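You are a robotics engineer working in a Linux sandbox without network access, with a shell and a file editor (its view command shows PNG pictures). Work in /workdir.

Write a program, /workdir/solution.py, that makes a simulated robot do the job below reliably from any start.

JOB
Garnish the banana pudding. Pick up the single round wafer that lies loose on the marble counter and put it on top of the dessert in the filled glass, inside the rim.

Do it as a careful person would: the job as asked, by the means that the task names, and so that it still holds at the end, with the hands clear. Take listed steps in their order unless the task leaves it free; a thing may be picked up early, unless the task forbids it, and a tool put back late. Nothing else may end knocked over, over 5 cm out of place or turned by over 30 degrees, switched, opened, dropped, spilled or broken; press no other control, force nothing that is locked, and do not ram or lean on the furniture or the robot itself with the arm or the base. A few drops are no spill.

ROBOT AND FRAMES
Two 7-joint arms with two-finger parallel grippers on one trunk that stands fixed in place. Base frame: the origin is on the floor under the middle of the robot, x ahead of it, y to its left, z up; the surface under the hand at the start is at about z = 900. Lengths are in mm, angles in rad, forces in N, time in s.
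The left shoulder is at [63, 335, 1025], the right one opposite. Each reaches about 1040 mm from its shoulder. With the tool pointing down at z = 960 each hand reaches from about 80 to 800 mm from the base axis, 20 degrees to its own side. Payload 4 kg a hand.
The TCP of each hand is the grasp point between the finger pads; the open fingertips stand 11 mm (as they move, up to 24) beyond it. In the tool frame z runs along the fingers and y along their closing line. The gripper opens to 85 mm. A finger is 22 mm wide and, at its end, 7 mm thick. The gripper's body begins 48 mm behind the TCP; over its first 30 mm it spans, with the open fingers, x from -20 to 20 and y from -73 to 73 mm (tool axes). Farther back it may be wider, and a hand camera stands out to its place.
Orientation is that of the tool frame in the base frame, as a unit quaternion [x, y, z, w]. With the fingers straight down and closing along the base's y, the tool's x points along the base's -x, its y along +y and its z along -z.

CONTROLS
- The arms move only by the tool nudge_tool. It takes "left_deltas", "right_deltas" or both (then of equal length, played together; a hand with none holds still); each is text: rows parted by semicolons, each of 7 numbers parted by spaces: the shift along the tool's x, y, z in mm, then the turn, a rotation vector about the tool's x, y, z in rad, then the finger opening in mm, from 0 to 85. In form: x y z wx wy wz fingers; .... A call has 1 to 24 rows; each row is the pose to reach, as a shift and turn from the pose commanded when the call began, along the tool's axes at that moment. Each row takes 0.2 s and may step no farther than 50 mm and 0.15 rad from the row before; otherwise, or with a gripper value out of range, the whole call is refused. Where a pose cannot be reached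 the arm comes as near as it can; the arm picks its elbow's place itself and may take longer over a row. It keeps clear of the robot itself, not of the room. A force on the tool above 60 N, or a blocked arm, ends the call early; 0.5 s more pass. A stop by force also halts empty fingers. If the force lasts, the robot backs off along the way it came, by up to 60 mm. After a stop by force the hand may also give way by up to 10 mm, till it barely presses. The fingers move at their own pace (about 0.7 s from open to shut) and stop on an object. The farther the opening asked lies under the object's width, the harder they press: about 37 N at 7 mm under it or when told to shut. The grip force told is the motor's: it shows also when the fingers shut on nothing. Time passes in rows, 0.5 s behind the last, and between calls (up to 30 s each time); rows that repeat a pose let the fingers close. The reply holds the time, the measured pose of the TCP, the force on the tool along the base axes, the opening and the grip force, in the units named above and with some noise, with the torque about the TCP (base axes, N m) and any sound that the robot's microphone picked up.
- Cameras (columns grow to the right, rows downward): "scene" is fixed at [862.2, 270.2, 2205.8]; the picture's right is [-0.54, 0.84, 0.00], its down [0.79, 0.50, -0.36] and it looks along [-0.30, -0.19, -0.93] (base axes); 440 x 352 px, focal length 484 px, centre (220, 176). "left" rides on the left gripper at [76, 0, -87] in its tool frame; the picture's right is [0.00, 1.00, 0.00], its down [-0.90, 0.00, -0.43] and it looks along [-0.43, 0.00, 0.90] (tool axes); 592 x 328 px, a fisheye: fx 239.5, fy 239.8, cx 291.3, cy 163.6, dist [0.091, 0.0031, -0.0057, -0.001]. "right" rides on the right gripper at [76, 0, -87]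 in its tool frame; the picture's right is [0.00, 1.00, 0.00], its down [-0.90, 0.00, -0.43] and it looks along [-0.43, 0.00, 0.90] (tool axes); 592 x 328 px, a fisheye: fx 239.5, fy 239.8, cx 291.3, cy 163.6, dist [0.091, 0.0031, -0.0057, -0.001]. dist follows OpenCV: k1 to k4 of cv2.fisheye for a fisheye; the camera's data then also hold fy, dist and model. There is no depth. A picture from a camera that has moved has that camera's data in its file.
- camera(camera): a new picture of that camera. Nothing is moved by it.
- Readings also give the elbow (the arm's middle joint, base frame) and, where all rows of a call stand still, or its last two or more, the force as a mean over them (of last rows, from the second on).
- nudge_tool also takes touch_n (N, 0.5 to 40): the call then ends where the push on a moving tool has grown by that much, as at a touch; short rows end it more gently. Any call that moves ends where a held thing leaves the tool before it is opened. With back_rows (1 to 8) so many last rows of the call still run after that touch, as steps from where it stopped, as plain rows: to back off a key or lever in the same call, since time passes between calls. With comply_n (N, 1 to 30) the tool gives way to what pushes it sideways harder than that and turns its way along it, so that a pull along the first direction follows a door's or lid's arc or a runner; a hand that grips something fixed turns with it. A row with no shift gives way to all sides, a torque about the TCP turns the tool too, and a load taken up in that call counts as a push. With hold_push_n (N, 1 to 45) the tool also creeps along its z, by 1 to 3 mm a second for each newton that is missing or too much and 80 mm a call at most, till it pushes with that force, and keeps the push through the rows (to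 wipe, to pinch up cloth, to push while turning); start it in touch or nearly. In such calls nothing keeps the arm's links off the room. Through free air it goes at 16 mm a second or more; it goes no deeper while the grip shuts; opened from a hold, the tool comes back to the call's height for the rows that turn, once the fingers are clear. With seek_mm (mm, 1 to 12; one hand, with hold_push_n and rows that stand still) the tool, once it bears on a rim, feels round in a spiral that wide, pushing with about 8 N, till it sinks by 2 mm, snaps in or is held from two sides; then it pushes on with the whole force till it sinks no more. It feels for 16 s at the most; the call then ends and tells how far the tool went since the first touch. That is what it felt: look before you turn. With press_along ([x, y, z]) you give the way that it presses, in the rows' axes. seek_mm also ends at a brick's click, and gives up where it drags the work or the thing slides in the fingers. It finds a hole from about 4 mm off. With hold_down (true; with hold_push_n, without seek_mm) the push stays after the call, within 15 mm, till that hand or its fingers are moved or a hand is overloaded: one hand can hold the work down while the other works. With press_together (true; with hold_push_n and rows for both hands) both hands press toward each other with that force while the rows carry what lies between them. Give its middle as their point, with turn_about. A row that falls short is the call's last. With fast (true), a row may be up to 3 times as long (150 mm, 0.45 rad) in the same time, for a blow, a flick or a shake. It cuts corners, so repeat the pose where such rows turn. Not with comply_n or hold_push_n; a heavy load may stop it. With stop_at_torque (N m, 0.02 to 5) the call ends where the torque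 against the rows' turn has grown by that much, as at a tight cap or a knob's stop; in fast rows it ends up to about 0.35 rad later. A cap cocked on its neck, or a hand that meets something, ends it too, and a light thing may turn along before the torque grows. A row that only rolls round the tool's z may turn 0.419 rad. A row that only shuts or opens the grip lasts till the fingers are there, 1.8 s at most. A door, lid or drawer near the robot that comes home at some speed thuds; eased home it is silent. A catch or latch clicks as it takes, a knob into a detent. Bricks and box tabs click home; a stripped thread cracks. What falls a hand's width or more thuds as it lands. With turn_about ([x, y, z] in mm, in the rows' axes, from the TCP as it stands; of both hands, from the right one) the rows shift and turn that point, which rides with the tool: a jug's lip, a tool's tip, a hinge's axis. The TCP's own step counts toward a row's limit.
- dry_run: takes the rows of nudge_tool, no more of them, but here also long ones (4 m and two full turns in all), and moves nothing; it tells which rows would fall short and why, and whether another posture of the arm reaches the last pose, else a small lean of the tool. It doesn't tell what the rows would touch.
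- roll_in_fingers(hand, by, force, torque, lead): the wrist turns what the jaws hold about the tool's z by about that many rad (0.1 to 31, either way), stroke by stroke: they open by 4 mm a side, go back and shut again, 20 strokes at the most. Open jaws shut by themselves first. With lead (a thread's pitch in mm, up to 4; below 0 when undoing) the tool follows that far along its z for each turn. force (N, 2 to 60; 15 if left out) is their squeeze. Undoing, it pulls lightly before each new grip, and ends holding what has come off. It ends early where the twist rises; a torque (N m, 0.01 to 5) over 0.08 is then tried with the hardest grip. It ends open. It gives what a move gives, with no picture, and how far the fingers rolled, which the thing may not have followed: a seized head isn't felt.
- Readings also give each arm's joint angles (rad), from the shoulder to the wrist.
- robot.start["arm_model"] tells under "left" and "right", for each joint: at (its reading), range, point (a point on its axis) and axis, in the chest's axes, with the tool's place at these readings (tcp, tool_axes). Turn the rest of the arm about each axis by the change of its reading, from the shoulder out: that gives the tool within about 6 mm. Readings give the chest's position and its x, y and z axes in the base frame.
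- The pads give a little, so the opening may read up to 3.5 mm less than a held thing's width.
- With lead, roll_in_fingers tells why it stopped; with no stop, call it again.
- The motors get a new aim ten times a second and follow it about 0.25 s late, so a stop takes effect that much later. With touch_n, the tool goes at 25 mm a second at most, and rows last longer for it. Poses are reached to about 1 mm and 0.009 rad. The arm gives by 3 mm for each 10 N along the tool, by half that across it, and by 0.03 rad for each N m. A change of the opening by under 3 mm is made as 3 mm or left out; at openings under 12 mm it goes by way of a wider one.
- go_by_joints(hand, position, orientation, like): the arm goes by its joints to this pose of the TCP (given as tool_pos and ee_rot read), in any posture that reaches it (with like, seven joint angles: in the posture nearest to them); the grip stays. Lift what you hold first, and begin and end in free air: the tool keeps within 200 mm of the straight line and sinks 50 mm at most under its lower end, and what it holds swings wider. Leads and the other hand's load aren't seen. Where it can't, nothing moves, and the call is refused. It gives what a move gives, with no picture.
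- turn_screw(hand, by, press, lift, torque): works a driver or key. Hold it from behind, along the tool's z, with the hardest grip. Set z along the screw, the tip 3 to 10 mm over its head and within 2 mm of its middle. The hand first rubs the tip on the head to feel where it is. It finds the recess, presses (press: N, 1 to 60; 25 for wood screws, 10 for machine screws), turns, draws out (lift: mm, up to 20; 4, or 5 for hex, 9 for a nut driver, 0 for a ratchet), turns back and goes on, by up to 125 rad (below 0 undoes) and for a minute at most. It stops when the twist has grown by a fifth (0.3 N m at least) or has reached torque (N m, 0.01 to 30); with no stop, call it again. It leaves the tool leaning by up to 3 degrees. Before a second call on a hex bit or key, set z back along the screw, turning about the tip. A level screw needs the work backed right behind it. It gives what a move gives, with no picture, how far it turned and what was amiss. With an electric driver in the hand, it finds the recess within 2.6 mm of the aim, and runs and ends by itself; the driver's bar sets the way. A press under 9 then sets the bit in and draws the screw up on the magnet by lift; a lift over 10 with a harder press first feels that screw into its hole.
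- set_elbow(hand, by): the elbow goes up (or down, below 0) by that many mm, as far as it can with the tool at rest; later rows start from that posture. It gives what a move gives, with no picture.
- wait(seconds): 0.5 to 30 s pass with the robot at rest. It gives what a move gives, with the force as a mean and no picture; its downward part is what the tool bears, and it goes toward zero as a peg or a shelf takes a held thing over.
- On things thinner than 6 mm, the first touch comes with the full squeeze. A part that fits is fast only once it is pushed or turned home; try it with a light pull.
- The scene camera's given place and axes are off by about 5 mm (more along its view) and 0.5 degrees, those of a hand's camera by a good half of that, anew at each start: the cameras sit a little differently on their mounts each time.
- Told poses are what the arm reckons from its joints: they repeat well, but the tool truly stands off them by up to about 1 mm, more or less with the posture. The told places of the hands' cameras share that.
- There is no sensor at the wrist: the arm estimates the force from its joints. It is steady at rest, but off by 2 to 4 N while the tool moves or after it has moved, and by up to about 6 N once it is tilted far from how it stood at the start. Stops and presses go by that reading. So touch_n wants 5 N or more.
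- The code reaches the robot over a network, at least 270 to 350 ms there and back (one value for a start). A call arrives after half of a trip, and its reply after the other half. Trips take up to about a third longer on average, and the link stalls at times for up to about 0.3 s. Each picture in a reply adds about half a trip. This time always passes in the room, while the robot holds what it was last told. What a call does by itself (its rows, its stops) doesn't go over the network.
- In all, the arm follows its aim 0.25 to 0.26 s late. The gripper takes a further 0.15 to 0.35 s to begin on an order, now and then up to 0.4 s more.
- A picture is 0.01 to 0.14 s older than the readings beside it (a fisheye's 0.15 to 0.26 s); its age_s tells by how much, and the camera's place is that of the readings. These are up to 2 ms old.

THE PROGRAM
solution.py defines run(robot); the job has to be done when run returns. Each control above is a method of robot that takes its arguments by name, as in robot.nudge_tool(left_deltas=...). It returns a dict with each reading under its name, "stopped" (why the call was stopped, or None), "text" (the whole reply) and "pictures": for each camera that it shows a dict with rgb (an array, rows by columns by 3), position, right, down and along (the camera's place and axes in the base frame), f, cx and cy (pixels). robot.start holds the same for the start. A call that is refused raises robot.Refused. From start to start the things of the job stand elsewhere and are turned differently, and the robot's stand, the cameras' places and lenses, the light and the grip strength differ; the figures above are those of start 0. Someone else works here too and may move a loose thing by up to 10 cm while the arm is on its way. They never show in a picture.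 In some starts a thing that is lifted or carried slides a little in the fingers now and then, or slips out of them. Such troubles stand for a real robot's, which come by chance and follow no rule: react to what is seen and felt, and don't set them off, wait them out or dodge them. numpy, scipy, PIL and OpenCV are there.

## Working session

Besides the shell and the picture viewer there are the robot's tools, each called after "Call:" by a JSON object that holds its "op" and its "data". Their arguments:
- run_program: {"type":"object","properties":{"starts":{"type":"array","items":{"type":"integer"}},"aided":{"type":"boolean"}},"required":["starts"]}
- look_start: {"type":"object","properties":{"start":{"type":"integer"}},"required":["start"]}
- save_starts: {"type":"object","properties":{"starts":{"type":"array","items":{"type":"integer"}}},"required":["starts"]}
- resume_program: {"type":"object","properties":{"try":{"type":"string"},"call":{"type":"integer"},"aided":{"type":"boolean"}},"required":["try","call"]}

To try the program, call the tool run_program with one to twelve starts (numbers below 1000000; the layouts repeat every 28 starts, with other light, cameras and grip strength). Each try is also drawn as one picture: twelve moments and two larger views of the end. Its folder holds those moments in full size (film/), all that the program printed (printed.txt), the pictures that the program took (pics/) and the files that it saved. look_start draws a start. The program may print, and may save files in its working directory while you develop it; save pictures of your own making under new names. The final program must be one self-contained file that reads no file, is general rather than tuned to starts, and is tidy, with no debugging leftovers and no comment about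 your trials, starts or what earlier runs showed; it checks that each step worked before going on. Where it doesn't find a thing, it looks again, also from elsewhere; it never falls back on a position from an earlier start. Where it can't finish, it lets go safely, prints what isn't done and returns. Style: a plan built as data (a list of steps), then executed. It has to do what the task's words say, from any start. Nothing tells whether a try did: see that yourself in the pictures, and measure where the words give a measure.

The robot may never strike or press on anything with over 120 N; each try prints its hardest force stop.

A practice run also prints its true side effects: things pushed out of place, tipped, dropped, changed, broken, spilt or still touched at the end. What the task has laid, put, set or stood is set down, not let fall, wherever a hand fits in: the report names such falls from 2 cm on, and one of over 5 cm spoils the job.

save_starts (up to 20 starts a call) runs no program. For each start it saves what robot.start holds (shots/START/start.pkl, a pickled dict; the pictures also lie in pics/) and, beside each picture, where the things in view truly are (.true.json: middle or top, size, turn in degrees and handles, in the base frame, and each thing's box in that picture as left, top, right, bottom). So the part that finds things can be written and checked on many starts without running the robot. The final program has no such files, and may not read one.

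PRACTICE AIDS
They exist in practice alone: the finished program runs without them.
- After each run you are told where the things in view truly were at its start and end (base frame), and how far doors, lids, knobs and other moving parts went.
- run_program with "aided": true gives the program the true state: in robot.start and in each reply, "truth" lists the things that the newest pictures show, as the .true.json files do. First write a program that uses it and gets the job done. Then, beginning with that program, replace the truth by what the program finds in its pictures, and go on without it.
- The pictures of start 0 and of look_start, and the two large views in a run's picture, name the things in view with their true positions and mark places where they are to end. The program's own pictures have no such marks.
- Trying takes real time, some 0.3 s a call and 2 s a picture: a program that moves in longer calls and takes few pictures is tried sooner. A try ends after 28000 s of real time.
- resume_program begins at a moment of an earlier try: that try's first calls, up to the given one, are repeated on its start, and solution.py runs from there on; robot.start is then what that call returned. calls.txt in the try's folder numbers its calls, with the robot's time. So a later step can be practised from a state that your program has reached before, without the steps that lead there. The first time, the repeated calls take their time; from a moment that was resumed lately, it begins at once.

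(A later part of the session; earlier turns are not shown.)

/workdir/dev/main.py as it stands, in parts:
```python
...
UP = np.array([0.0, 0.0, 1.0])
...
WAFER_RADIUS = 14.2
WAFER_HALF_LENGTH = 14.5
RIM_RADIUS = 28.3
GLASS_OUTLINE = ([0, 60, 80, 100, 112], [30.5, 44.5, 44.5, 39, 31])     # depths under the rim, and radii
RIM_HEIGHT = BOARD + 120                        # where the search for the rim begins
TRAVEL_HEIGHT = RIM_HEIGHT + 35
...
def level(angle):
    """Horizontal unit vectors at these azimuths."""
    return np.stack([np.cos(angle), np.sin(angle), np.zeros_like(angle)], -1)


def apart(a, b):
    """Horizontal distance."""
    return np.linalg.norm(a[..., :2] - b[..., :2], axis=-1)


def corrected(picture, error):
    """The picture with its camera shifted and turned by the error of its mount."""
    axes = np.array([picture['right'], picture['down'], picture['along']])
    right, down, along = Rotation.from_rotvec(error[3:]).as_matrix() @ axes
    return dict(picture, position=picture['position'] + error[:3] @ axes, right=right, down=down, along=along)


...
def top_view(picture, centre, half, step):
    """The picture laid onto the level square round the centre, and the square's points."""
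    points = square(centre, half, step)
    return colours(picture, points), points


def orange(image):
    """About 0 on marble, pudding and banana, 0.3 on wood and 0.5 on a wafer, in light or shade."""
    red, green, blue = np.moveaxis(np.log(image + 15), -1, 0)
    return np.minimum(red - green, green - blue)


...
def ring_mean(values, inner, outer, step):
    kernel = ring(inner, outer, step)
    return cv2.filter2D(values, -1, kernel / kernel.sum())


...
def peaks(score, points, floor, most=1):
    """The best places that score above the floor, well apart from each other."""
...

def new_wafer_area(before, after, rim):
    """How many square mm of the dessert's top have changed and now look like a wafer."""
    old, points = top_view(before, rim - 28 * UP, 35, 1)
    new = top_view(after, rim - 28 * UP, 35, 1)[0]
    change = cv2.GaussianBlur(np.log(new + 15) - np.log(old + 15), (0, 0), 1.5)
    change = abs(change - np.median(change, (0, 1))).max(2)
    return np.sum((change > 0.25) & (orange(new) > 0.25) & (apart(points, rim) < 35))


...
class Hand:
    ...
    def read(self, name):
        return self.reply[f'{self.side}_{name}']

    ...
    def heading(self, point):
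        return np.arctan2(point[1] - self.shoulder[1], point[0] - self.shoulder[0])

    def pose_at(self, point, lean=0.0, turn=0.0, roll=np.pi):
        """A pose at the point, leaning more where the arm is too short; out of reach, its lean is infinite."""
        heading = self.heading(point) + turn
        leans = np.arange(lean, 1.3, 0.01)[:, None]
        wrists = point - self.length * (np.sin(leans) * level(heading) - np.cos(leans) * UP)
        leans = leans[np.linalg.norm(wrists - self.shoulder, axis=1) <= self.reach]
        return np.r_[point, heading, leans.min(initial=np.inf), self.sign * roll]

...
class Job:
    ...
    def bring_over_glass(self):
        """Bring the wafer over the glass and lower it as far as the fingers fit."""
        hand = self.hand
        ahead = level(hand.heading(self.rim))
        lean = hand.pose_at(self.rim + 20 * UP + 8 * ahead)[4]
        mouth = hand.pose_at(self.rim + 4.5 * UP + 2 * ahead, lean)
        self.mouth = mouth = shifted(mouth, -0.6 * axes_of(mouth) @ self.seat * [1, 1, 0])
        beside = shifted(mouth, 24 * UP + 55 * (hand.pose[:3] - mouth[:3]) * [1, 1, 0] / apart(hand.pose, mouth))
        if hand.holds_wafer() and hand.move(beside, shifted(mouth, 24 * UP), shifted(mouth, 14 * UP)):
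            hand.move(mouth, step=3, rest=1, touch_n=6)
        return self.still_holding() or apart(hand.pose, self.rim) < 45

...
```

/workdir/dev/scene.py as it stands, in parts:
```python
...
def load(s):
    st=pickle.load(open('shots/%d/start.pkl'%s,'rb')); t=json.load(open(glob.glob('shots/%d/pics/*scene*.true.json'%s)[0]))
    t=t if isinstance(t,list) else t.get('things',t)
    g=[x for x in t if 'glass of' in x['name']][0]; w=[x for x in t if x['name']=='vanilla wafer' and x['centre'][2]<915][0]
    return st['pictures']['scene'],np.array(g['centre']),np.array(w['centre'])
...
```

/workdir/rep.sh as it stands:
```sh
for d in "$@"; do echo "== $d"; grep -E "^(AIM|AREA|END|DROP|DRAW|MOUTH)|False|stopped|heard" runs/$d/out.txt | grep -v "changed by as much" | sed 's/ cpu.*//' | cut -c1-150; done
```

```bash
cd /workdir; bash rep.sh 025_start{112,141,170,199,228,257,286,315,344,373,402,431}; sed -n '/^carry it/,$p' runs/025_start315/out.txt | cut -c1-170 | head -40
```

```text
== 025_start112
  go t69.3 [479.9, 91.0, 961.0] w24.0 g0.1 Fz-0 q4 1.56 q7 -0.77 stopped in row 5 (left hand): the held thing left the tool; the commanded pose i 
carry it to the glass False
MOUTH 0.54 [0.0, -1.5, 0.0]
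AREA 605
== 025_start141
  go t78.7 [852.3, -82.0, 1079.1] w24.5 g0.1 Fz0 q4 0.44 q7 -0.11 stopped in row 9 (right hand): the held thing left the tool; the commanded pose  
MOUTH 0.70 [6.5, -3.0, 0.0]
AREA 668
== 025_start170
MOUTH 0.52 [0.5, 0.5, 0.0]
AREA 451
== 025_start199
MOUTH 0.51 [0.0, -1.5, 0.0]
AREA 489
== 025_start228
  go t72.2 [805.1, -80.3, 1079.5] w24.8 g0.1 Fz2 q4 0.45 q7 0.04 stopped in row 9 (right hand): the held thing left the tool; the commanded pose  
MOUTH 0.56 [5.5, 3.0, 0.0]
AREA 576
== 025_start257
  go t70.6 [612.7, -39.6, 963.9] w23.5 g0.0 Fz-0 q4 1.03 q7 0.37 stopped in row 6 (right hand): the held thing left the tool; the commanded pose  
carry it to the glass False
MOUTH 0.52 [1.0, -2.0, 0.0]
AREA 569
== 025_start286
  go t67.8 [630.8, 0.2, 965.8] w24.0 g0.0 Fz-0 q4 0.96 q7 -0.12 stopped in row 11 (left hand): the held thing left the tool; the commanded pose  
carry it to the glass False
MOUTH 0.53 [0.0, -0.5, 0.0]
AREA 539
== 025_start315
  go t68.5 [805.3, 25.4, 1089.1] w24.9 g0.1 Fz-1 q4 0.40 q7 0.02 stopped in row 9 (left hand): the held thing left the tool; the commanded pose i ['he
MOUTH 0.41 [-3.0, -5.0, 0.0]
see it on the dessert False
AREA 0
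MOUTH 0.56 [3.0, 0.5, 0.0]
AREA 630
== 025_start344
MOUTH 0.51 [0.0, 2.0, 0.0]
AREA 489
== 025_start373
MOUTH 0.51 [0.5, 2.0, 0.0]
AREA 551
== 025_start402
MOUTH 0.51 [0.0, 2.0, 0.0]
AREA 470
== 025_start431
MOUTH 0.58 [0.0, 1.5, 0.0]
AREA 482
carry it to the glass True cpu0.0 wafer [522.4, 85.3, 902.5] rim [815.0, 21.5, 1042.0] pose [600.0, 21.5, 945.0, -0.53, 0.2, 3.14]
  pic 14 scene g None w None
check the glass True cpu0.0 wafer [522.4, 85.3, 902.5] rim [815.0, 21.5, 1042.0] pose [600.0, 21.5, 945.0, -0.53, 0.2, 3.14]
  go t68.5 [805.3, 25.4, 1089.1] w24.9 g0.1 Fz-1 q4 0.40 q7 0.02 stopped in row 9 (left hand): the held thing left the tool; the commanded pose i ['heard: thud']
bring it over the glass True cpu0.0 wafer [817.0, 20.5, 915.5] rim [815.0, 21.5, 1042.0] pose [816.97, 20.49, 1068.71, -0.39, 0.56, 3.14]
  go t70.2 [804.6, 25.7, 1114.4] w24.9 g0.2 Fz1 q4 0.40 q7 0.02  
put it on the dessert True cpu0.0 wafer [817.0, 20.5, 915.5] rim [815.0, 21.5, 1042.0] pose [816.97, 20.49, 1093.71, -0.39, 0.59, 3.14]
MOUTH 0.41 [-3.0, -5.0, 0.0]
  go t72.4 [746.5, 49.7, 1111.6] w84.9 g0.0 Fz1 q4 0.90 q7 0.02  
  pic 15 left g None w None
see it on the dessert False cpu0.0 wafer [817.0, 20.5, 915.5] rim [815.0, 21.5, 1042.0] pose [759.61, 44.57, 1092.0, -0.39, 0.6, 3.14]
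AREA 0
  go t74.8 [805.7, 25.5, 1095.1] w84.9 g0.1 Fz-0 q4 0.38 q7 0.02  
  pic 16 left g None w None
  go t80.1 [300.1, 400.9, 1223.9] w84.9 g0.2 Fz0 q4 1.40 q7 1.63  
  pic 17 scene g None w None
  go t85.2 [743.5, 6.0, 1097.4] w84.9 g0.0 Fz0 q4 0.36 q7 0.01  
  pic 18 left g None w None
find the wafer True cpu0.4 wafer [758.6, -3.3, 930.0] rim [815.0, 21.5, 1042.0] pose [751.84, 1.15, 1075.0, -0.45, 0.42, 3.14]
  go t88.2 [683.5, 18.6, 984.1] w84.9 g0.1 Fz1 q4 0.37 q7 0.01  
  pic 19 left g None w None
aim at the wafer True cpu0.2 wafer [757.1, -3.4, 930.0] rim [815.0, 21.5, 1042.0] pose [684.57, 17.84, 960.0, -0.47, 0.08, 3.14]
get room for the fingers True cpu0.0 wafer [757.1, -3.4, 930.0] rim [815.0, 21.5, 1042.0] pose [684.57, 17.84, 960.0, -0.47, 0.08, 3.14]
  go t92.8 [725.2, -4.3, 975.4] w39.9 g0.0 Fz2 q4 1.03 q7 -0.69  
  pic 20 left g None w None
  go t98.1 [725.6, -4.1, 945.1] w39.9 g0.0 Fz2 q4 1.09 q7 -0.71 stopped in row 20 (left hand): the force on the tool changed by as much as was a 
  go t100.8 [755.1, -2.6, 947.2] w39.9 g0.1 Fz-1 q4 0.93 q7 -0.66  
surround the wafer True cpu0.1 wafer [757.1, -3.4, 930.0] rim [815.0, 21.5, 1042.0] pose [768.23, -3.02, 927.5, 0.03, 0.55, 3.14]
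  go t102.2 [755.6, -3.5, 948.4] w32.1 g0.0 Fz1 q4 0.93 q7 -0.66  
  go t103.8 [755.6, -3.7, 945.9] w32.1 g0.8 Fz4 q4 0.94 q7 -0.67  
  go t105.8 [755.7, -5.1, 946.4] w27.3 g5.4 Fz5 q4 0.95 q7 -0.67  
  go t109.2 [725.4, -4.6, 956.5] w27.3 g5.7 Fz2 q4 1.06 q7 -0.70  
pick the wafer up True cpu0.1 wafer [757.1, -3.4, 930.0] rim [815.0, 21.5, 1042.0] pose [738.24, -3.8, 936.7, 0.03, 0.55, 3.14]
  go t112.2 [595.9, 24.3, 969.1] w27.3 g5.5 Fz2 q4 1.20 q7 -0.04  
carry it to the glass True cpu0.0 wafer [757.1, -3.4, 930.0] rim [815.0, 21.5, 1042.0] pose [600.0, 21.5, 945.0, -0.53, 0.2, 3.14]
  pic 21 scene g None w None
check the glass True cpu0.0 wafer [757.1, -3.4, 930.0] rim [815.0, 21.5, 1042.0] pose [600.0, 21.5, 945.0, -0.53, 0.2, 3.14]
  go t115.3 [811.5, 23.4, 1081.6] w27.3 g5.7 Fz1 q4 0.38 q7 0.00  
  go t117.3 [810.4, 22.9, 1066.6] w27.3 g5.6 Fz1 q4 0.48 q7 -0.00  
bring it over the glass True cpu0.0 wafer [757.1, -3.4, 930.0] rim [815.0, 21.5, 1042.0] pose [822.48, 18.38, 1046.5, -0.39, 0.56, 3.14]
```

View /workdir/runs/025_start315/film.png

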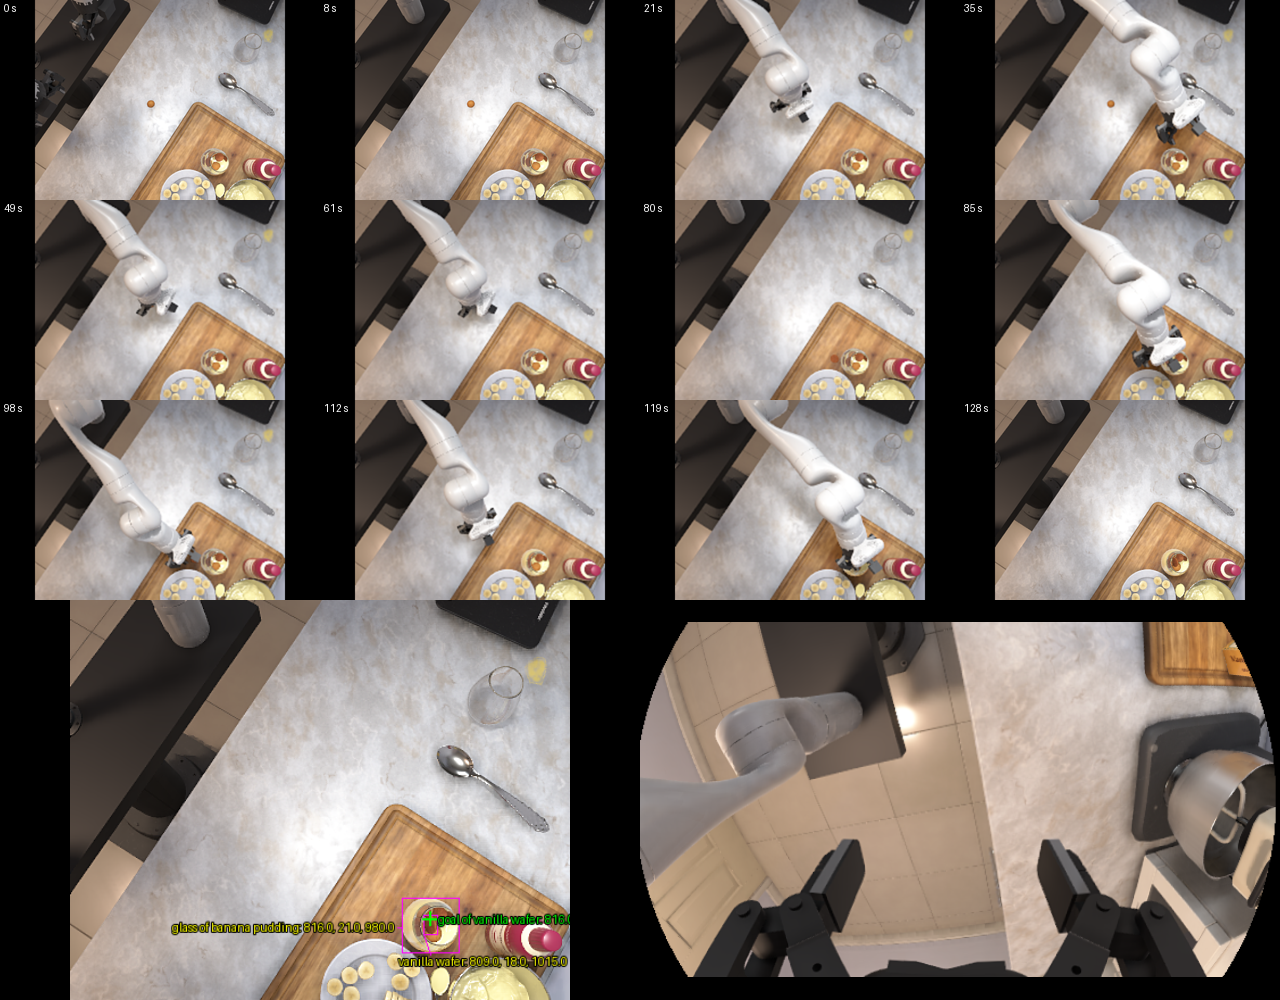

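```bash
cd /workdir; python - <<'EOF'
import sys, pickle, numpy as np, cv2
sys.path.insert(0,'dev')
from main import *
tiles=[]
for s in (112,141,170,199,228,257,286,344):
    L=pickle.load(open(f'runs/025_start{s}/log.pkl','rb'))
    e=L[-1]; p=corrected(e['pic'],e['err'])
    im,_=top_view(p,e['rim']-22*UP,55,0.35)
    im=np.ascontiguousarray(np.clip(im,0,255).astype(np.uint8)[::-1,::-1,::-1])
    cv2.putText(im,str(s),(4,18),0,0.6,(255,0,0),2)
    tiles.append(im)
cv2.imwrite('v/m.png',np.vstack([np.hstack(tiles[:4]),np.hstack(tiles[4:])]))
EOF
```

```text
(no output)
```

View /workdir/v/m.png

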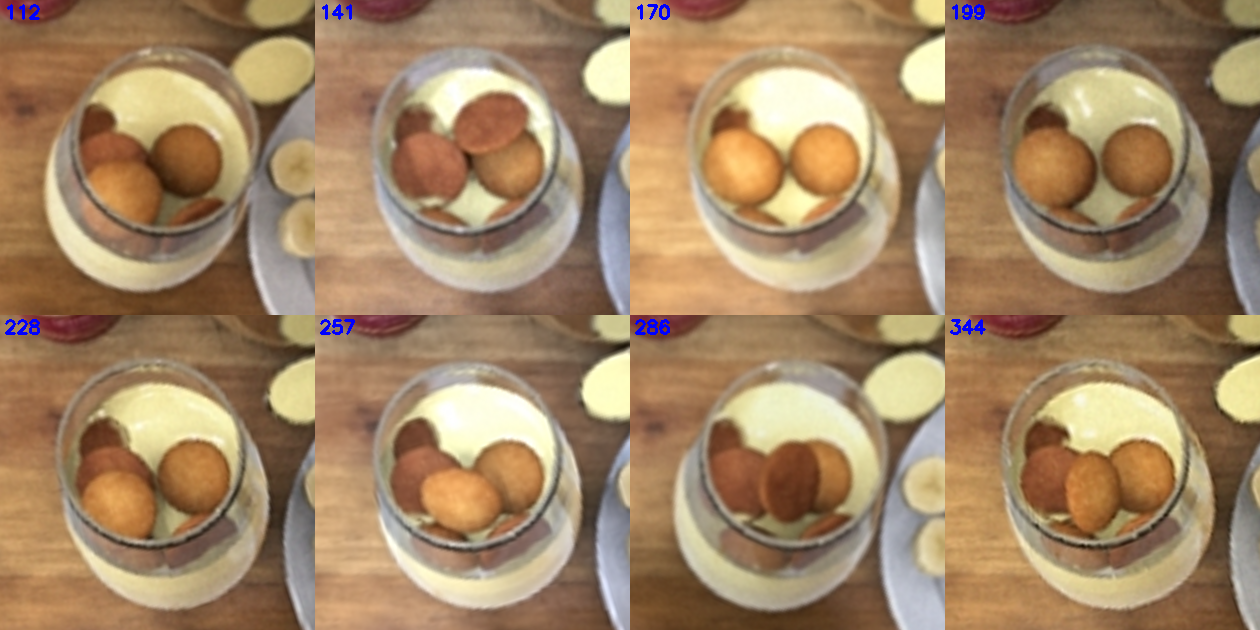

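```bash
cd /workdir; cp dev/main.py dev/main_v3.py; python - <<'EOF'
s = open('dev/main.py').read()
s = s.replace('''def new_wafer_area(before, after, rim):''', '''def bare_spot(picture, rim):
    """The place near the middle of the rim with the fewest wafers under it."""
    image, points = top_view(picture, rim - DESSERT_DEPTH * UP, 25, 1)
    bare = (1 - ring_mean(orange(image), 0, WAFER_RADIUS, 1)) * (apart(points, rim) <= 7)
    return peaks(bare, points, 0)[0] + DESSERT_DEPTH * UP


def new_wafer_area(before, after, rim):''')
s = s.replace("rim - 28 * UP, 35, 1)", "rim - DESSERT_DEPTH * UP, 35, 1)")
s = s.replace("RIM_RADIUS = 28.3\n", "RIM_RADIUS = 28.3\nDESSERT_DEPTH = 28.0                            # under the rim\n")
s = s.replace('''        ahead = level(hand.heading(self.rim))
        lean = hand.pose_at(self.rim + 20 * UP + 8 * ahead)[4]
        mouth = hand.pose_at(self.rim + 4.5 * UP + 2 * ahead, lean)
''', '''        spot = bare_spot(self.dessert, self.rim)
        lean = hand.pose_at(spot + 20 * UP + 6 * level(hand.heading(spot)))[4]
        mouth = hand.pose_at(spot + 4.5 * UP, lean)
''')
open('dev/main.py', 'w').write(s)
EOF
python - <<'EOF'
import sys, pickle, numpy as np, glob
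sys.path.insert(0,'/workdir/dev')
from main import *
for d in sorted(glob.glob('/workdir/runs/025_*')):
    L=pickle.load(open(d+'/log.pkl','rb'))
    e=[e for e in L if e['step']=='measure the glass'][-1]; rim=L[-1]['rim']
    print(d[-8:], bare_spot(corrected(e['pic'],e['err']),rim)-rim)
EOF
cat dev/main.py dev/wrap.py > solution.py
```

```text
start112 [7. 0. 0.]
start141 [7. 0. 0.]
start170 [7. 0. 0.]
start199 [7. 0. 0.]
start228 [7. 0. 0.]
start257 [7. 0. 0.]
start286 [7. 0. 0.]
start315 [7. 0. 0.]
start344 [7. 0. 0.]
start373 [7. 0. 0.]
start402 [7. 0. 0.]
start431 [7. 0. 0.]
```

Call:
{"op": "run_program", "data": {"starts": [124,153,182,211,240,269,298,327,356,385,414,443]}}

```text
start 124: the program ran to its end; ended at 89 s after 45 calls; force stops 0; side effects: none; picture: runs/026_start124/film.png
truly, at the start (base frame, mm): vanilla wafer middle [476.0, 186.0, 904.0], turned -170.0 degrees; glass of banana pudding middle [765.0, -77.0, 980.0], turned -92.0 degrees
truly, at the end (base frame, mm): vanilla wafer middle [765.0, -96.0, 1013.0], turned -128.0 degrees; glass of banana pudding middle [765.0, -77.0, 980.0], turned -92.0 degrees; measuring jug middle [375.0, 590.0, 972.0], turned -80.0 degrees; kitchen scale tare button middle [498.0, 499.0, 919.0], slid to -0.0 (shut 0.0, open 2.0); kitchen scale middle [580.0, 560.0, 909.0], turned -86.0 degrees
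truly, parts that move: kitchen scale tare button slides from 0 (shut) to 2 (open) mm: -0 at the start, -0 to -0 on the way, -0 at the end; top utensil unit drawer slides from 0 (shut) to 475 (open) mm: 0 at the start, 0 to 0 on the way, 0 at the end; second utensil unit drawer slides from 0 (shut) to 475 (open) mm: 0 at the start, 0 to 0 on the way, 0 at the end
Done: the wafer lies on the dessert, inside the rim.

start 153: the program ran to its end; ended at 92 s after 45 calls; force stops 0; side effects: none; picture: runs/026_start153/film.png
truly, at the start (base frame, mm): vanilla wafer middle [572.0, 105.0, 904.0], turned -177.0 degrees; glass of banana pudding middle [815.0, -27.0, 980.0], turned -92.0 degrees
truly, at the end (base frame, mm): vanilla wafer middle [822.0, -37.0, 1016.0], turned -62.0 degrees; glass of banana pudding middle [815.0, -27.0, 980.0], turned -92.0 degrees; measuring jug middle [425.0, 640.0, 972.0], turned -80.0 degrees; kitchen scale tare button middle [548.0, 549.0, 919.0], slid to -0.0 (shut 0.0, open 2.0)
truly, parts that move: kitchen scale tare button slides from 0 (shut) to 2 (open) mm: -0 at the start, -0 to -0 on the way, -0 at the end; top utensil unit drawer slides from 0 (shut) to 475 (open) mm: 0 at the start, 0 to 0 on the way, 0 at the end
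Done: the wafer lies on the dessert, inside the rim.

start 182: the program ran to its end; ended at 86 s after 45 calls; force stops 0; side effects: none; picture: runs/026_start182/film.png
truly, at the start (base frame, mm): vanilla wafer middle [499.0, 34.0, 904.0], turned -46.0 degrees; glass of banana pudding middle [865.0, 23.0, 980.0], turned -92.0 degrees
truly, at the end (base frame, mm): vanilla wafer middle [876.0, 16.0, 1015.0], turned 16.0 degrees; glass of banana pudding middle [865.0, 23.0, 980.0], turned -92.0 degrees; measuring jug middle [475.0, 690.0, 972.0], turned -80.0 degrees
truly, parts that move: left dish cupboard door turns from 0 (shut) to 108 (open) degrees: 0 at the start, 0 to 0 on the way, 0 at the end
Done: the wafer lies on the dessert, inside the rim.

start 211: the program ran to its end; ended at 84 s after 45 calls; force stops 0; side effects: none; picture: runs/026_start211/film.png
truly, at the start (base frame, mm): vanilla wafer middle [473.0, -82.0, 904.0], turned 60.0 degrees; glass of banana pudding middle [815.0, -77.0, 980.0], turned -92.0 degrees
truly, at the end (base frame, mm): vanilla wafer middle [835.0, -76.0, 1014.0], turned 93.0 degrees; glass of banana pudding middle [815.0, -77.0, 980.0], turned -92.0 degrees; measuring jug middle [425.0, 590.0, 972.0], turned -80.0 degrees; kitchen scale tare button middle [548.0, 499.0, 919.0], slid to -0.0 (shut 0.0, open 2.0)
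truly, parts that move: kitchen scale tare button slides from 0 (shut) to 2 (open) mm: -0 at the start, -0 to -0 on the way, -0 at the end
Done: the wafer lies on the dessert, inside the rim.

start 240: the program ran to its end; ended at 90 s after 46 calls; force stops 0; side effects: none; picture: runs/026_start240/film.png
truly, at the start (base frame, mm): vanilla wafer middle [388.0, -228.0, 904.0], turned 154.0 degrees; glass of banana pudding middle [815.0, -77.0, 980.0], turned -92.0 degrees
truly, at the end (base frame, mm): vanilla wafer middle [833.0, -76.0, 1013.0], turned -97.0 degrees; glass of banana pudding middle [815.0, -77.0, 980.0], turned -92.0 degrees; measuring jug middle [425.0, 590.0, 972.0], turned -80.0 degrees; kitchen scale tare button middle [548.0, 499.0, 919.0], slid to -0.0 (shut 0.0, open 2.0)
truly, parts that move: kitchen scale tare button slides from 0 (shut) to 2 (open) mm: -0 at the start, -0 to -0 on the way, -0 at the end
Done: the wafer lies on the dessert, inside the rim.

start 269: the program ran to its end; ended at 90 s after 45 calls; force stops 0; side effects: none; picture: runs/026_start269/film.png
truly, at the start (base frame, mm): vanilla wafer middle [511.0, 137.0, 904.0], turned -13.0 degrees; glass of banana pudding middle [815.0, -77.0, 980.0], turned -92.0 degrees
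truly, at the end (base frame, mm): vanilla wafer middle [837.0, -78.0, 1015.0], turned -103.0 degrees; glass of banana pudding middle [815.0, -77.0, 980.0], turned -92.0 degrees; measuring jug middle [425.0, 590.0, 972.0], turned -80.0 degrees; kitchen scale tare button middle [548.0, 499.0, 919.0], slid to -0.0 (shut 0.0, open 2.0)
truly, parts that move: kitchen scale tare button slides from 0 (shut) to 2 (open) mm: -0 at the start, -0 to -0 on the way, -0 at the end; top utensil unit drawer slides from 0 (shut) to 475 (open) mm: 0 at the start, 0 to 0 on the way, 0 at the end; second utensil unit drawer slides from 0 (shut) to 475 (open) mm: 0 at the start, 0 to 0 on the way, 0 at the end
Done: the wafer lies on the dessert, inside the rim.

start 298: the program ran to its end; ended at 726 s after 321 calls; force stops 0; side effects: box wafer broken; picture: runs/026_start298/film.png
truly, at the start (base frame, mm): vanilla wafer middle [563.0, -198.0, 904.0], turned 71.0 degrees; glass of banana pudding middle [865.0, -77.0, 980.0], turned -92.0 degrees
truly, at the end (base frame, mm): vanilla wafer middle [682.0, -105.0, 904.0], turned -30.0 degrees; glass of banana pudding middle [865.0, -77.0, 980.0], turned -92.0 degrees; measuring jug middle [475.0, 590.0, 972.0], turned -80.0 degrees; kitchen scale tare button middle [598.0, 499.0, 919.0], slid to -0.0 (shut 0.0, open 2.0)
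truly, parts that move: kitchen scale tare button slides from 0 (shut) to 2 (open) mm: -0 at the start, -0 to -0 on the way, -0 at the end
Could not carry it to the glass; going back to: find the wafer.
Could not bring it over the glass; going back to: find the wafer.
Could not bring it over the glass; going back to: find the wafer.
Could not pick the wafer up; going back to: aim at the wafer.
Could not pick the wafer up; going back to: aim at the wafer.
Could not pick the wafer up; going back to: aim at the wafer.
Could not pick the wafer up; going back to: aim at the wafer.
Could not pick the wafer up; going back to: aim at the wafer.
Could not pick the wafer up; going back to: aim at the wafer.
Could not pick the wafer up; going back to: aim at the wafer.
Could not pick the wafer up; going back to: aim at the wafer.
Could not pick the wafer up; going back to: aim at the wafer.
Could not pick the wafer up; going back to: aim at the wafer.
Could not pick the wafer up; going back to: aim at the wafer.
Not done: could not pick the wafer up, so the pudding is not known to be garnished.

start 327: the program ran to its end; ended at 114 s after 59 calls; force stops 0; side effects: none; picture: runs/026_start327/film.png
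truly, at the start (base frame, mm): vanilla wafer middle [402.0, -78.0, 904.0], turned -125.0 degrees; glass of banana pudding middle [765.0, 23.0, 980.0], turned -92.0 degrees
truly, at the end (base frame, mm): vanilla wafer middle [780.0, 29.0, 1014.0], turned 110.0 degrees; glass of banana pudding middle [765.0, 23.0, 980.0], turned -92.0 degrees; stand mixer beater middle [670.0, -560.0, 1031.0], turned to 0.0 degrees (shut 0.0, open 180.0)
truly, parts that move: kitchen scale tare button slides from 0 (shut) to 2 (open) mm: -0 at the start, -0 to -0 on the way, -0 at the end; stand mixer beater turns from 0 (shut) to 180 (open) degrees: 0 at the start, 0 to 0 on the way, 0 at the end
Could not carry it to the glass; going back to: find the wafer.
Done: the wafer lies on the dessert, inside the rim.

start 356: the program ran to its end; ended at 90 s after 46 calls; force stops 0; side effects: none; picture: runs/026_start356/film.png
truly, at the start (base frame, mm): vanilla wafer middle [439.0, 204.0, 904.0], turned 168.0 degrees; glass of banana pudding middle [815.0, -27.0, 980.0], turned -92.0 degrees
truly, at the end (base frame, mm): vanilla wafer middle [833.0, -18.0, 1014.0], turned 98.0 degrees; glass of banana pudding middle [815.0, -27.0, 980.0], turned -92.0 degrees; measuring jug middle [425.0, 640.0, 972.0], turned -80.0 degrees; kitchen scale tare button middle [548.0, 549.0, 919.0], slid to -0.0 (shut 0.0, open 2.0)
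truly, parts that move: kitchen scale tare button slides from 0 (shut) to 2 (open) mm: -0 at the start, -0 to -0 on the way, -0 at the end; top utensil unit drawer slides from 0 (shut) to 475 (open) mm: 0 at the start, 0 to 0 on the way, 0 at the end; second utensil unit drawer slides from 0 (shut) to 475 (open) mm: 0 at the start, 0 to 0 on the way, 0 at the end
Done: the wafer lies on the dessert, inside the rim.

start 385: the program ran to its end; ended at 92 s after 46 calls; force stops 0; side effects: none; picture: runs/026_start385/film.png
truly, at the start (base frame, mm): vanilla wafer middle [381.0, 84.0, 904.0], turned 88.0 degrees; glass of banana pudding middle [815.0, 23.0, 980.0], turned -92.0 degrees
truly, at the end (base frame, mm): vanilla wafer middle [834.0, 22.0, 1013.0], turned 139.0 degrees; glass of banana pudding middle [815.0, 23.0, 980.0], turned -92.0 degrees; measuring jug middle [425.0, 690.0, 972.0], turned -80.0 degrees
truly, parts that move: kitchen scale tare button slides from 0 (shut) to 2 (open) mm: -0 at the start, -0 to -0 on the way, -0 at the end; left dish cupboard door turns from 0 (shut) to 108 (open) degrees: 0 at the start, 0 to 0 on the way, 0 at the end; top utensil unit drawer slides from 0 (shut) to 475 (open) mm: 0 at the start, 0 to 0 on the way, 0 at the end
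Done: the wafer lies on the dessert, inside the rim.

start 414: the program ran to its end; ended at 86 s after 45 calls; force stops 0; side effects: none; picture: runs/026_start414/film.png
truly, at the start (base frame, mm): vanilla wafer middle [483.0, -18.0, 904.0], turned 170.0 degrees; glass of banana pudding middle [865.0, 23.0, 980.0], turned -92.0 degrees
truly, at the end (base frame, mm): vanilla wafer middle [880.0, 33.0, 1017.0], turned -103.0 degrees; glass of banana pudding middle [865.0, 23.0, 980.0], turned -92.0 degrees; measuring jug middle [475.0, 690.0, 972.0], turned -80.0 degrees
truly, parts that move: left dish cupboard door turns from 0 (shut) to 108 (open) degrees: 0 at the start, 0 to 0 on the way, 0 at the end
Done: the wafer lies on the dessert, inside the rim.

start 443: the program ran to its end; ended at 92 s after 46 calls; force stops 0; side effects: none; picture: runs/026_start443/film.png
truly, at the start (base frame, mm): vanilla wafer middle [345.0, 56.0, 904.0], turned -32.0 degrees; glass of banana pudding middle [815.0, -77.0, 980.0], turned -92.0 degrees
truly, at the end (base frame, mm): vanilla wafer middle [809.0, -62.0, 1017.0], turned -129.0 degrees; glass of banana pudding middle [815.0, -77.0, 980.0], turned -92.0 degrees; measuring jug middle [425.0, 590.0, 972.0], turned -80.0 degrees; kitchen scale tare button middle [548.0, 499.0, 919.0], slid to -0.0 (shut 0.0, open 2.0)
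truly, parts that move: kitchen scale tare button slides from 0 (shut) to 2 (open) mm: -0 at the start, -0 to -0 on the way, -0 at the end; left dish cupboard door turns from 0 (shut) to 108 (open) degrees: 0 at the start, 0 to 0 on the way, 0 at the end
Done: the wafer lies on the dessert, inside the rim.
```

```bash
cd /workdir; cp dev/main_v3.py dev/main.py; sed -n '/^measure the glass/,$p' runs/026_start298/out.txt | grep -v "  pic" | sed 's/ q4 [-0-9.]* q7 [-0-9.]*//; s/rim \[[^]]*\]//; s/ cpu[0-9.]*//' | cut -c1-150 | head -120
```

```text
measure the glass True wafer [563.8, -198.3, 900.3]  pose [806.84, -94.25, 1096.0, 0.31, 0.6, -3.14]
  go t45.4 [564.4, -197.8, 1098.5] w85.1 g0.0 Fz1  
find the wafer True wafer [564.5, -198.0, 901.0]  pose [563.85, -198.33, 1075.0, 0.26, 0.0, -3.14]
  go t48.6 [491.6, -217.4, 955.0] w85.1 g0.0 Fz1  
aim at the wafer True wafer [564.0, -198.4, 901.3]  pose [491.07, -217.71, 931.0, 0.26, 0.0, -3.14]
get room for the fingers True wafer [564.0, -198.4, 901.3]  pose [491.07, -217.71, 931.0, 0.26, 0.0, -3.14]
  go t50.9 [564.4, -198.8, 960.4] w39.5 g0.1 Fz1  
  go t56.7 [563.9, -198.5, 922.6] w39.5 g0.5 Fz3 stopped in row 22 (right hand): the force on the tool changed by as much as was  
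  go t58.1 [563.8, -198.5, 925.2] w39.5 g0.0 Fz0  
surround the wafer True wafer [564.0, -198.4, 901.3]  pose [563.87, -198.56, 901.4, 0.56, 0.0, -3.14]
  go t59.6 [563.8, -198.5, 925.2] w31.6 g0.2 Fz1  
  go t61.2 [564.2, -198.8, 923.4] w31.9 g0.0 Fz6  
  go t63.2 [564.6, -199.2, 923.9] w27.7 g12.0 Fz6  
  go t65.2 [564.4, -198.7, 935.3] w27.7 g12.2 Fz-1  
pick the wafer up True wafer [564.0, -198.4, 901.3]  pose [563.87, -198.56, 910.6, 0.56, 0.0, -3.14]
  go t66.7 [617.2, -120.3, 964.5] w24.1 g0.1 Fz-1 stopped in row 5 (right hand): the held thing left the tool; the commanded pose  
carry it to the glass False wafer [619.8, -118.9, 915.5]  pose [619.78, -118.94, 940.68, 0.46, 0.13, -3.14]
  go t69.4 [619.7, -119.2, 1099.4] w85.1 g0.1 Fz1  
find the wafer True wafer [576.5, -161.4, 901.0]  pose [619.78, -118.94, 1075.0, 0.37, 0.0, -3.14]
  go t73.1 [504.1, -184.8, 954.2] w85.1 g0.0 Fz1  
aim at the wafer True wafer [575.9, -162.4, 901.0]  pose [504.41, -185.45, 931.0, 0.32, 0.0, -3.14]
get room for the fingers True wafer [575.9, -162.4, 901.0]  pose [504.41, -185.45, 931.0, 0.32, 0.0, -3.14]
  go t75.3 [576.8, -162.7, 960.6] w40.3 g0.1 Fz-0  
  go t81.0 [576.3, -162.6, 922.3] w40.3 g0.0 Fz2 stopped in row 22 (right hand): the force on the tool changed by as much as was  
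  go t82.4 [576.2, -162.3, 925.1] w40.3 g0.1 Fz1  
surround the wafer True wafer [575.9, -162.4, 901.0]  pose [576.36, -162.63, 901.1, 0.56, 0.0, -3.14]
  go t83.9 [576.3, -162.3, 925.2] w31.1 g0.1 Fz1  
  go t85.5 [576.5, -162.4, 923.5] w31.1 g0.2 Fz6  
  go t87.6 [576.9, -162.9, 923.9] w27.7 g8.6 Fz5  
  go t89.5 [576.1, -163.1, 934.9] w27.7 g8.9 Fz-0  
pick the wafer up True wafer [575.9, -162.4, 901.0]  pose [576.36, -162.63, 910.3, 0.56, 0.0, -3.14]
  go t91.3 [646.4, -79.0, 968.6] w27.7 g8.7 Fz0  
carry it to the glass True wafer [575.9, -162.4, 901.0]  pose [650.5, -77.5, 945.0, 0.41, 0.2, -3.14]
check the glass True wafer [575.9, -162.4, 901.0]  pose [650.5, -77.5, 945.0, 0.41, 0.2, -3.14]
  go t93.9 [778.6, -82.1, 1069.3] w24.9 g0.2 Fz1 stopped in row 6 (right hand): the held thing left the tool; the commanded pose  
bring it over the glass False wafer [790.7, -78.1, 915.5]  pose [790.74, -78.05, 1049.0, 0.32, 0.56, -3.14]
  go t96.0 [781.0, -81.9, 1096.4] w85.1 g0.1 Fz1  
find the wafer True wafer [791.3, -109.2, 930.0]  pose [790.74, -78.05, 1075.0, 0.34, 0.43, -3.14]
  go t99.3 [725.7, -128.9, 983.6] w85.1 g0.0 Fz-0  
aim at the wafer True wafer [790.9, -111.7, 928.0]  pose [727.31, -128.87, 960.0, 0.3, 0.07, -3.14]
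get room for the fingers True wafer [790.9, -111.7, 928.0]  pose [727.31, -128.87, 960.0, 0.3, 0.07, -3.14]
  go t104.2 [788.7, -113.1, 973.6] w40.0 g0.1 Fz1  
  go t109.2 [789.2, -113.3, 945.3] w40.0 g0.2 Fz4 stopped in row 18 (right hand): the force on the tool changed by as much as was  
  go t110.7 [789.3, -113.3, 947.5] w40.0 g0.0 Fz1  
surround the wafer True wafer [790.9, -111.7, 928.0]  pose [798.21, -104.65, 927.61, 0.77, 0.55, -3.14]
  go t112.1 [789.3, -113.2, 947.5] w31.9 g0.1 Fz1  
  go t113.7 [789.1, -113.2, 945.8] w31.9 g0.0 Fz5  
  go t116.4 [789.7, -112.9, 946.5] w27.2 g4.3 Fz6  
  go t118.2 [789.6, -112.8, 958.0] w27.2 g5.6 Fz1  
pick the wafer up True wafer [790.9, -111.7, 928.0]  pose [798.21, -104.65, 936.81, 0.77, 0.55, -3.14]
  go t121.0 [645.9, -79.9, 968.3] w27.2 g6.1 Fz1  
carry it to the glass True wafer [790.9, -111.7, 928.0]  pose [650.5, -77.5, 945.0, 0.41, 0.2, -3.14]
check the glass True wafer [790.9, -111.7, 928.0]  pose [650.5, -77.5, 945.0, 0.41, 0.2, -3.14]
  go t123.1 [736.2, -80.4, 1033.2] w25.2 g0.1 Fz1 stopped in row 4 (right hand): the held thing left the tool; the commanded pose  
bring it over the glass False wafer [745.7, -77.0, 915.5]  pose [745.68, -76.95, 1011.42, 0.36, 0.42, -3.14]
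  go t125.3 [738.6, -80.3, 1097.7] w85.1 g0.2 Fz1  
find the wafer True wafer [708.0, -99.3, 930.0]  pose [745.68, -76.95, 1075.0, 0.36, 0.32, -3.14]
  go t128.6 [636.7, -125.2, 983.7] w85.1 g0.0 Fz-0  
aim at the wafer True wafer [706.0, -100.5, 928.4]  pose [636.55, -125.15, 960.0, 0.35, 0.0, -3.14]
get room for the fingers True wafer [706.0, -100.5, 928.4]  pose [636.55, -125.15, 960.0, 0.35, 0.0, -3.14]
  go t132.9 [711.8, -99.8, 976.7] w40.0 g0.1 Fz3  
  go t138.3 [711.3, -99.5, 944.7] w40.0 g0.6 Fz2 stopped in row 21 (right hand): the force on the tool changed by as much as was  
  go t139.8 [711.6, -99.9, 947.0] w40.0 g0.1 Fz1  
surround the wafer True wafer [706.0, -100.5, 928.4]  pose [717.14, -98.9, 924.23, 0.09, 0.25, -3.14]
  go t141.2 [711.7, -99.7, 947.9] w31.1 g0.1 Fz1  
  go t142.8 [711.2, -98.6, 945.7] w31.1 g0.2 Fz5  
  go t146.5 [711.7, -101.2, 946.1] w24.9 g0.0 Fz3 stopped in row 4 (right hand): the held thing left the tool; the commanded pose  
  go t148.1 [711.5, -101.1, 947.2] w40.0 g0.1 Fz1  
  go t149.8 [711.2, -99.4, 956.4] w40.0 g0.1 Fz-1  
  go t151.2 [711.3, -100.0, 976.3] w40.0 g0.1 Fz1  
pick the wafer up False wafer [706.0, -100.5, 928.4]  pose [717.14, -98.9, 953.43, 0.09, 0.25, -3.14]
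  go t154.9 [633.9, -126.0, 982.5] w84.8 g0.0 Fz1  
aim at the wafer True wafer [706.4, -101.3, 928.4]  pose [634.52, -126.37, 958.41, 0.35, 0.0, -3.14]
  go t160.0 [702.4, -102.0, 980.9] w12.9 g0.0 Fz2  
  go t163.9 [703.3, -101.4, 951.8] w12.9 g0.1 Fz4 stopped in row 16 (right hand): the force on the tool changed by as much as was  
  go t168.2 [611.8, -101.4, 950.3] w12.9 g0.1 Fz1  
  go t169.5 [612.6, -101.6, 979.9] w12.9 g0.1 Fz2  
  go t173.7 [616.5, -100.6, 1098.8] w85.1 g0.1 Fz0  
  go t178.1 [300.5, -399.6, 1225.4] w85.1 g0.0 Fz-1  
  go t182.3 [621.3, -138.0, 1098.4] w85.1 g0.0 Fz0  
  go t185.5 [614.0, -127.6, 969.4] w85.1 g0.2 Fz2  
  go t190.9 [679.7, -101.0, 980.6] w12.9 g0.1 Fz2  
  go t195.8 [678.3, -100.8, 935.7] w12.9 g0.0 Fz2 stopped in row 20 (right hand): the force on the tool changed by as much as was  
  go t200.0 [589.7, -101.0, 934.1] w12.9 g0.0 Fz1  
  go t201.3 [589.5, -100.9, 964.6] w12.9 g0.0 Fz-0  
  go t205.7 [595.7, -101.5, 1099.3] w85.1 g0.0 Fz0  
  go t208.8 [614.6, -128.2, 955.6] w85.1 g0.0 Fz1  
get room for the fingers True wafer [684.6, -101.1, 903.2]  pose [614.05, -128.27, 931.72, 0.35, 0.0, -3.14]
  go t213.0 [685.2, -101.7, 960.8] w40.0 g0.1 Fz-0  
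  go t218.9 [684.6, -101.9, 922.7] w40.0 g0.1 Fz2 stopped in row 22 (right hand): the force on the tool changed by as much as was  
  go t220.3 [684.9, -101.8, 925.6] w40.0 g0.0 Fz0  
surround the wafer True wafer [684.6, -101.1, 903.2]  pose [684.65, -101.9, 901.5, 0.01, 0.0, -3.14]
  go t221.7 [684.9, -101.7, 925.7] w31.9 g0.0 Fz0  
  go t223.4 [685.1, -102.3, 923.5] w31.9 g0.1 Fz3  
  go t225.6 [685.0, -101.7, 923.8] w25.2 g0.4 Fz5  
  go t227.0 [684.9, -101.4, 925.1] w40.0 g0.0 Fz0  
  go t228.7 [685.1, -101.7, 935.0] w40.0 g0.1 Fz0  
  go t229.9 [684.4, -102.0, 954.4] w40.0 g0.1 Fz0  
pick the wafer up False wafer [684.6, -101.1, 903.2]  pose [684.65, -101.9, 930.7, 0.01, 0.0, -3.14]
  go t233.5 [613.6, -127.4, 957.0] w85.1 g0.0 Fz-0  
aim at the wafer True wafer [684.7, -102.4, 902.9]  pose [613.38, -127.67, 933.15, 0.36, 0.0, -3.14]
get room for the fingers True wafer [684.7, -102.4, 902.9]  pose [613.38, -127.67, 933.15, 0.36, 0.0, -3.14]
  go t238.3 [684.4, -102.2, 960.6] w40.0 g0.0 Fz-0  
  go t242.2 [684.7, -101.9, 942.7] w40.0 g0.1 Fz2 stopped in row 13 (right hand): the force on the tool changed by as much as was  
  go t243.7 [684.8, -102.0, 945.3] w40.0 g0.1 Fz0  
surround the wafer True wafer [684.7, -102.4, 902.9]  pose [684.71, -101.85, 921.5, -0.34, 0.0, -3.14]
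  go t245.2 [684.8, -101.9, 945.5] w31.9 g0.1 Fz0  
  go t246.9 [685.0, -102.3, 943.4] w31.9 g0.0 Fz4  
  go t248.9 [685.0, -100.9, 943.9] w25.2 g1.3 Fz5  
  go t250.9 [684.7, -102.0, 945.1] w40.3 g0.0 Fz-1  
  go t252.5 [684.4, -102.0, 954.8] w40.3 g0.1 Fz-1  
  go t253.7 [684.3, -101.9, 974.9] w40.3 g0.0 Fz0  
pick the wafer up False wafer [684.7, -102.4, 902.9]  pose [684.71, -101.85, 950.7, -0.34, 0.0, -3.14]
  go t258.1 [613.2, -128.8, 956.4] w85.1 g0.1 Fz1  
aim at the wafer True wafer [684.8, -102.3, 903.2]  pose [613.46, -128.87, 932.89, 0.35, 0.0, -3.14]
  go t263.7 [680.5, -103.0, 980.4] w12.9 g0.1 Fz1  
  go t268.5 [680.6, -102.0, 937.7] w12.9 g0.1 Fz2 stopped in row 20 (right hand): the force on the tool changed by as much as was  
  go t272.8 [590.9, -101.7, 935.6] w12.9 g0.1 Fz2  
  go t274.0 [590.4, -102.4, 965.9] w12.9 g0.0 Fz2  
  go t278.5 [595.1, -102.8, 1099.1] w85.1 g0.1 Fz0  
```

View /workdir/runs/026_start298/film.png

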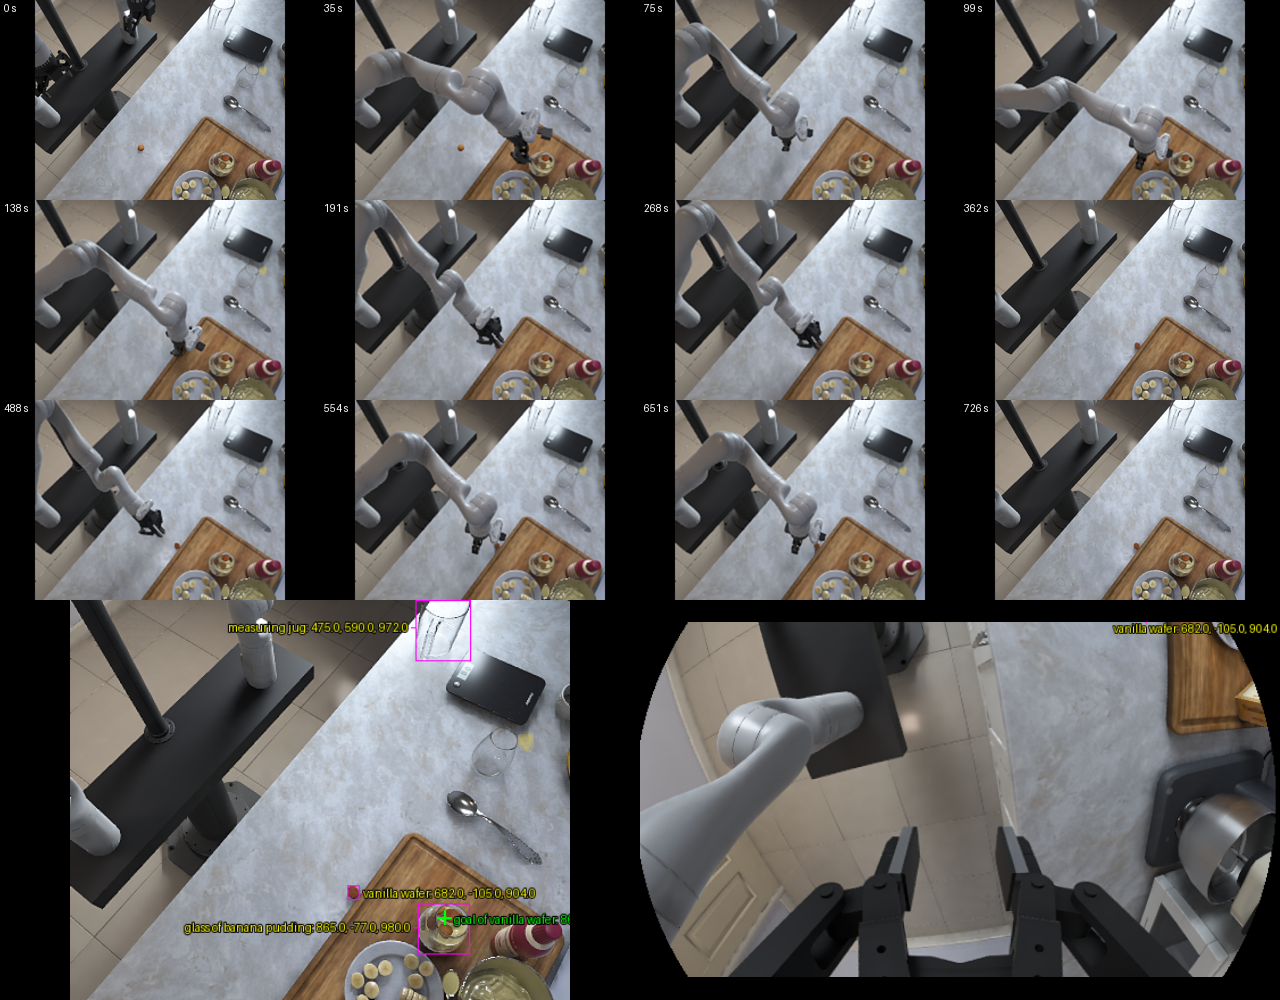

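```bash
cd /workdir; ls dev; ls runs | sed 's/_start.*//' | uniq -c | tr '\n' ' '; grep -l -i "broken" runs/*/*.txt | head; ls runs/026_start298; grep -n "  pic\|^aim\|^surround\|^pick" runs/026_start298/out.txt | sed -n 30,60p | cut -c1-60; python - <<'EOF'
import sys, pickle, numpy as np, cv2
sys.path.insert(0,'dev')
from main import *
L=pickle.load(open('runs/026_start298/log.pkl','rb'))
idx=[i for i,e in enumerate(L) if e['step'] in('aim at the wafer','surround the wafer')]
print(idx)
tiles=[]
for i in idx[6:9]+idx[9:10]:
    im=np.ascontiguousarray(L[i]['pic']['rgb'][:,:,::-1]); cv2.putText(im,str(i)+L[i]['step'],(60,20),0,0.6,(255,0,0),2); tiles.append(im)
cv2.imwrite('v/m.png',np.vstack([np.hstack(tiles[:2]),np.hstack(tiles[2:])]))
EOF
```

```text
a1.py
base.py
cal.py
circ.py
drops.py
e1.py
e10.py
e11.py
e12.py
e13.py
e14.py
e15.py
e16.py
e2.py
e3.py
e4.py
e5.py
e6.py
e7.py
e8.py
e9.py
kin.py
lib.py
main.py
main_v1.py
main_v2.py
main_v3.py
ortho.py
outl.py
rim.py
scene.py
scene2.py
scene3.py
wrap.py
x1.py
yaw.py
      1 003       1 004       1 005       1 006       1 007       1 008       1 009       4 010       2 011       1 012       1 013       3 014       6 015       6 016      10 017       1 018       4 019       4 020       3 021       5 022       4 023       4 024      12 025      12 026 calls.txt
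film
film.png
log.pkl
out.txt
pics
printed.txt
solution.py
86:pick the wafer up True cpu0.0 wafer [790.9, -111.7, 928.0
89:  pic 21 scene g None w None
94:  pic 22 right g None w None
97:  pic 23 right g None w None
98:aim at the wafer True cpu0.2 wafer [706.0, -100.5, 928.4]
101:  pic 24 right g None w None
104:surround the wafer True cpu0.0 wafer [706.0, -100.5, 928
111:pick the wafer up False cpu0.0 wafer [706.0, -100.5, 928
113:  pic 25 right g None w None
114:aim at the wafer True cpu0.1 wafer [706.4, -101.3, 928.4
120:  pic 26 right g None w None
122:  pic 27 scene g None w None
124:  pic 28 right g None w None
126:  pic 29 right g None w None
132:  pic 30 right g None w None
134:  pic 31 right g None w None
137:  pic 32 right g None w None
140:surround the wafer True cpu0.0 wafer [684.6, -101.1, 903
147:pick the wafer up False cpu0.0 wafer [684.6, -101.1, 903
149:  pic 33 right g None w None
150:aim at the wafer True cpu0.2 wafer [684.7, -102.4, 902.9
153:  pic 34 right g None w None
156:surround the wafer True cpu0.0 wafer [684.7, -102.4, 902
163:pick the wafer up False cpu0.0 wafer [684.7, -102.4, 902
165:  pic 35 right g None w None
166:aim at the wafer True cpu0.2 wafer [684.8, -102.3, 903.2
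172:  pic 36 right g None w None
174:  pic 37 scene g None w None
176:  pic 38 right g None w None
178:  pic 39 right g None w None
184:  pic 40 right g None w None
[12, 13, 15, 16, 19, 20, 23, 24, 25, 32, 33, 34, 35, 42, 43, 54, 55, 56, 57, 64, 65, 66, 67, 70, 71, 72, 73, 76, 77, 78]
```

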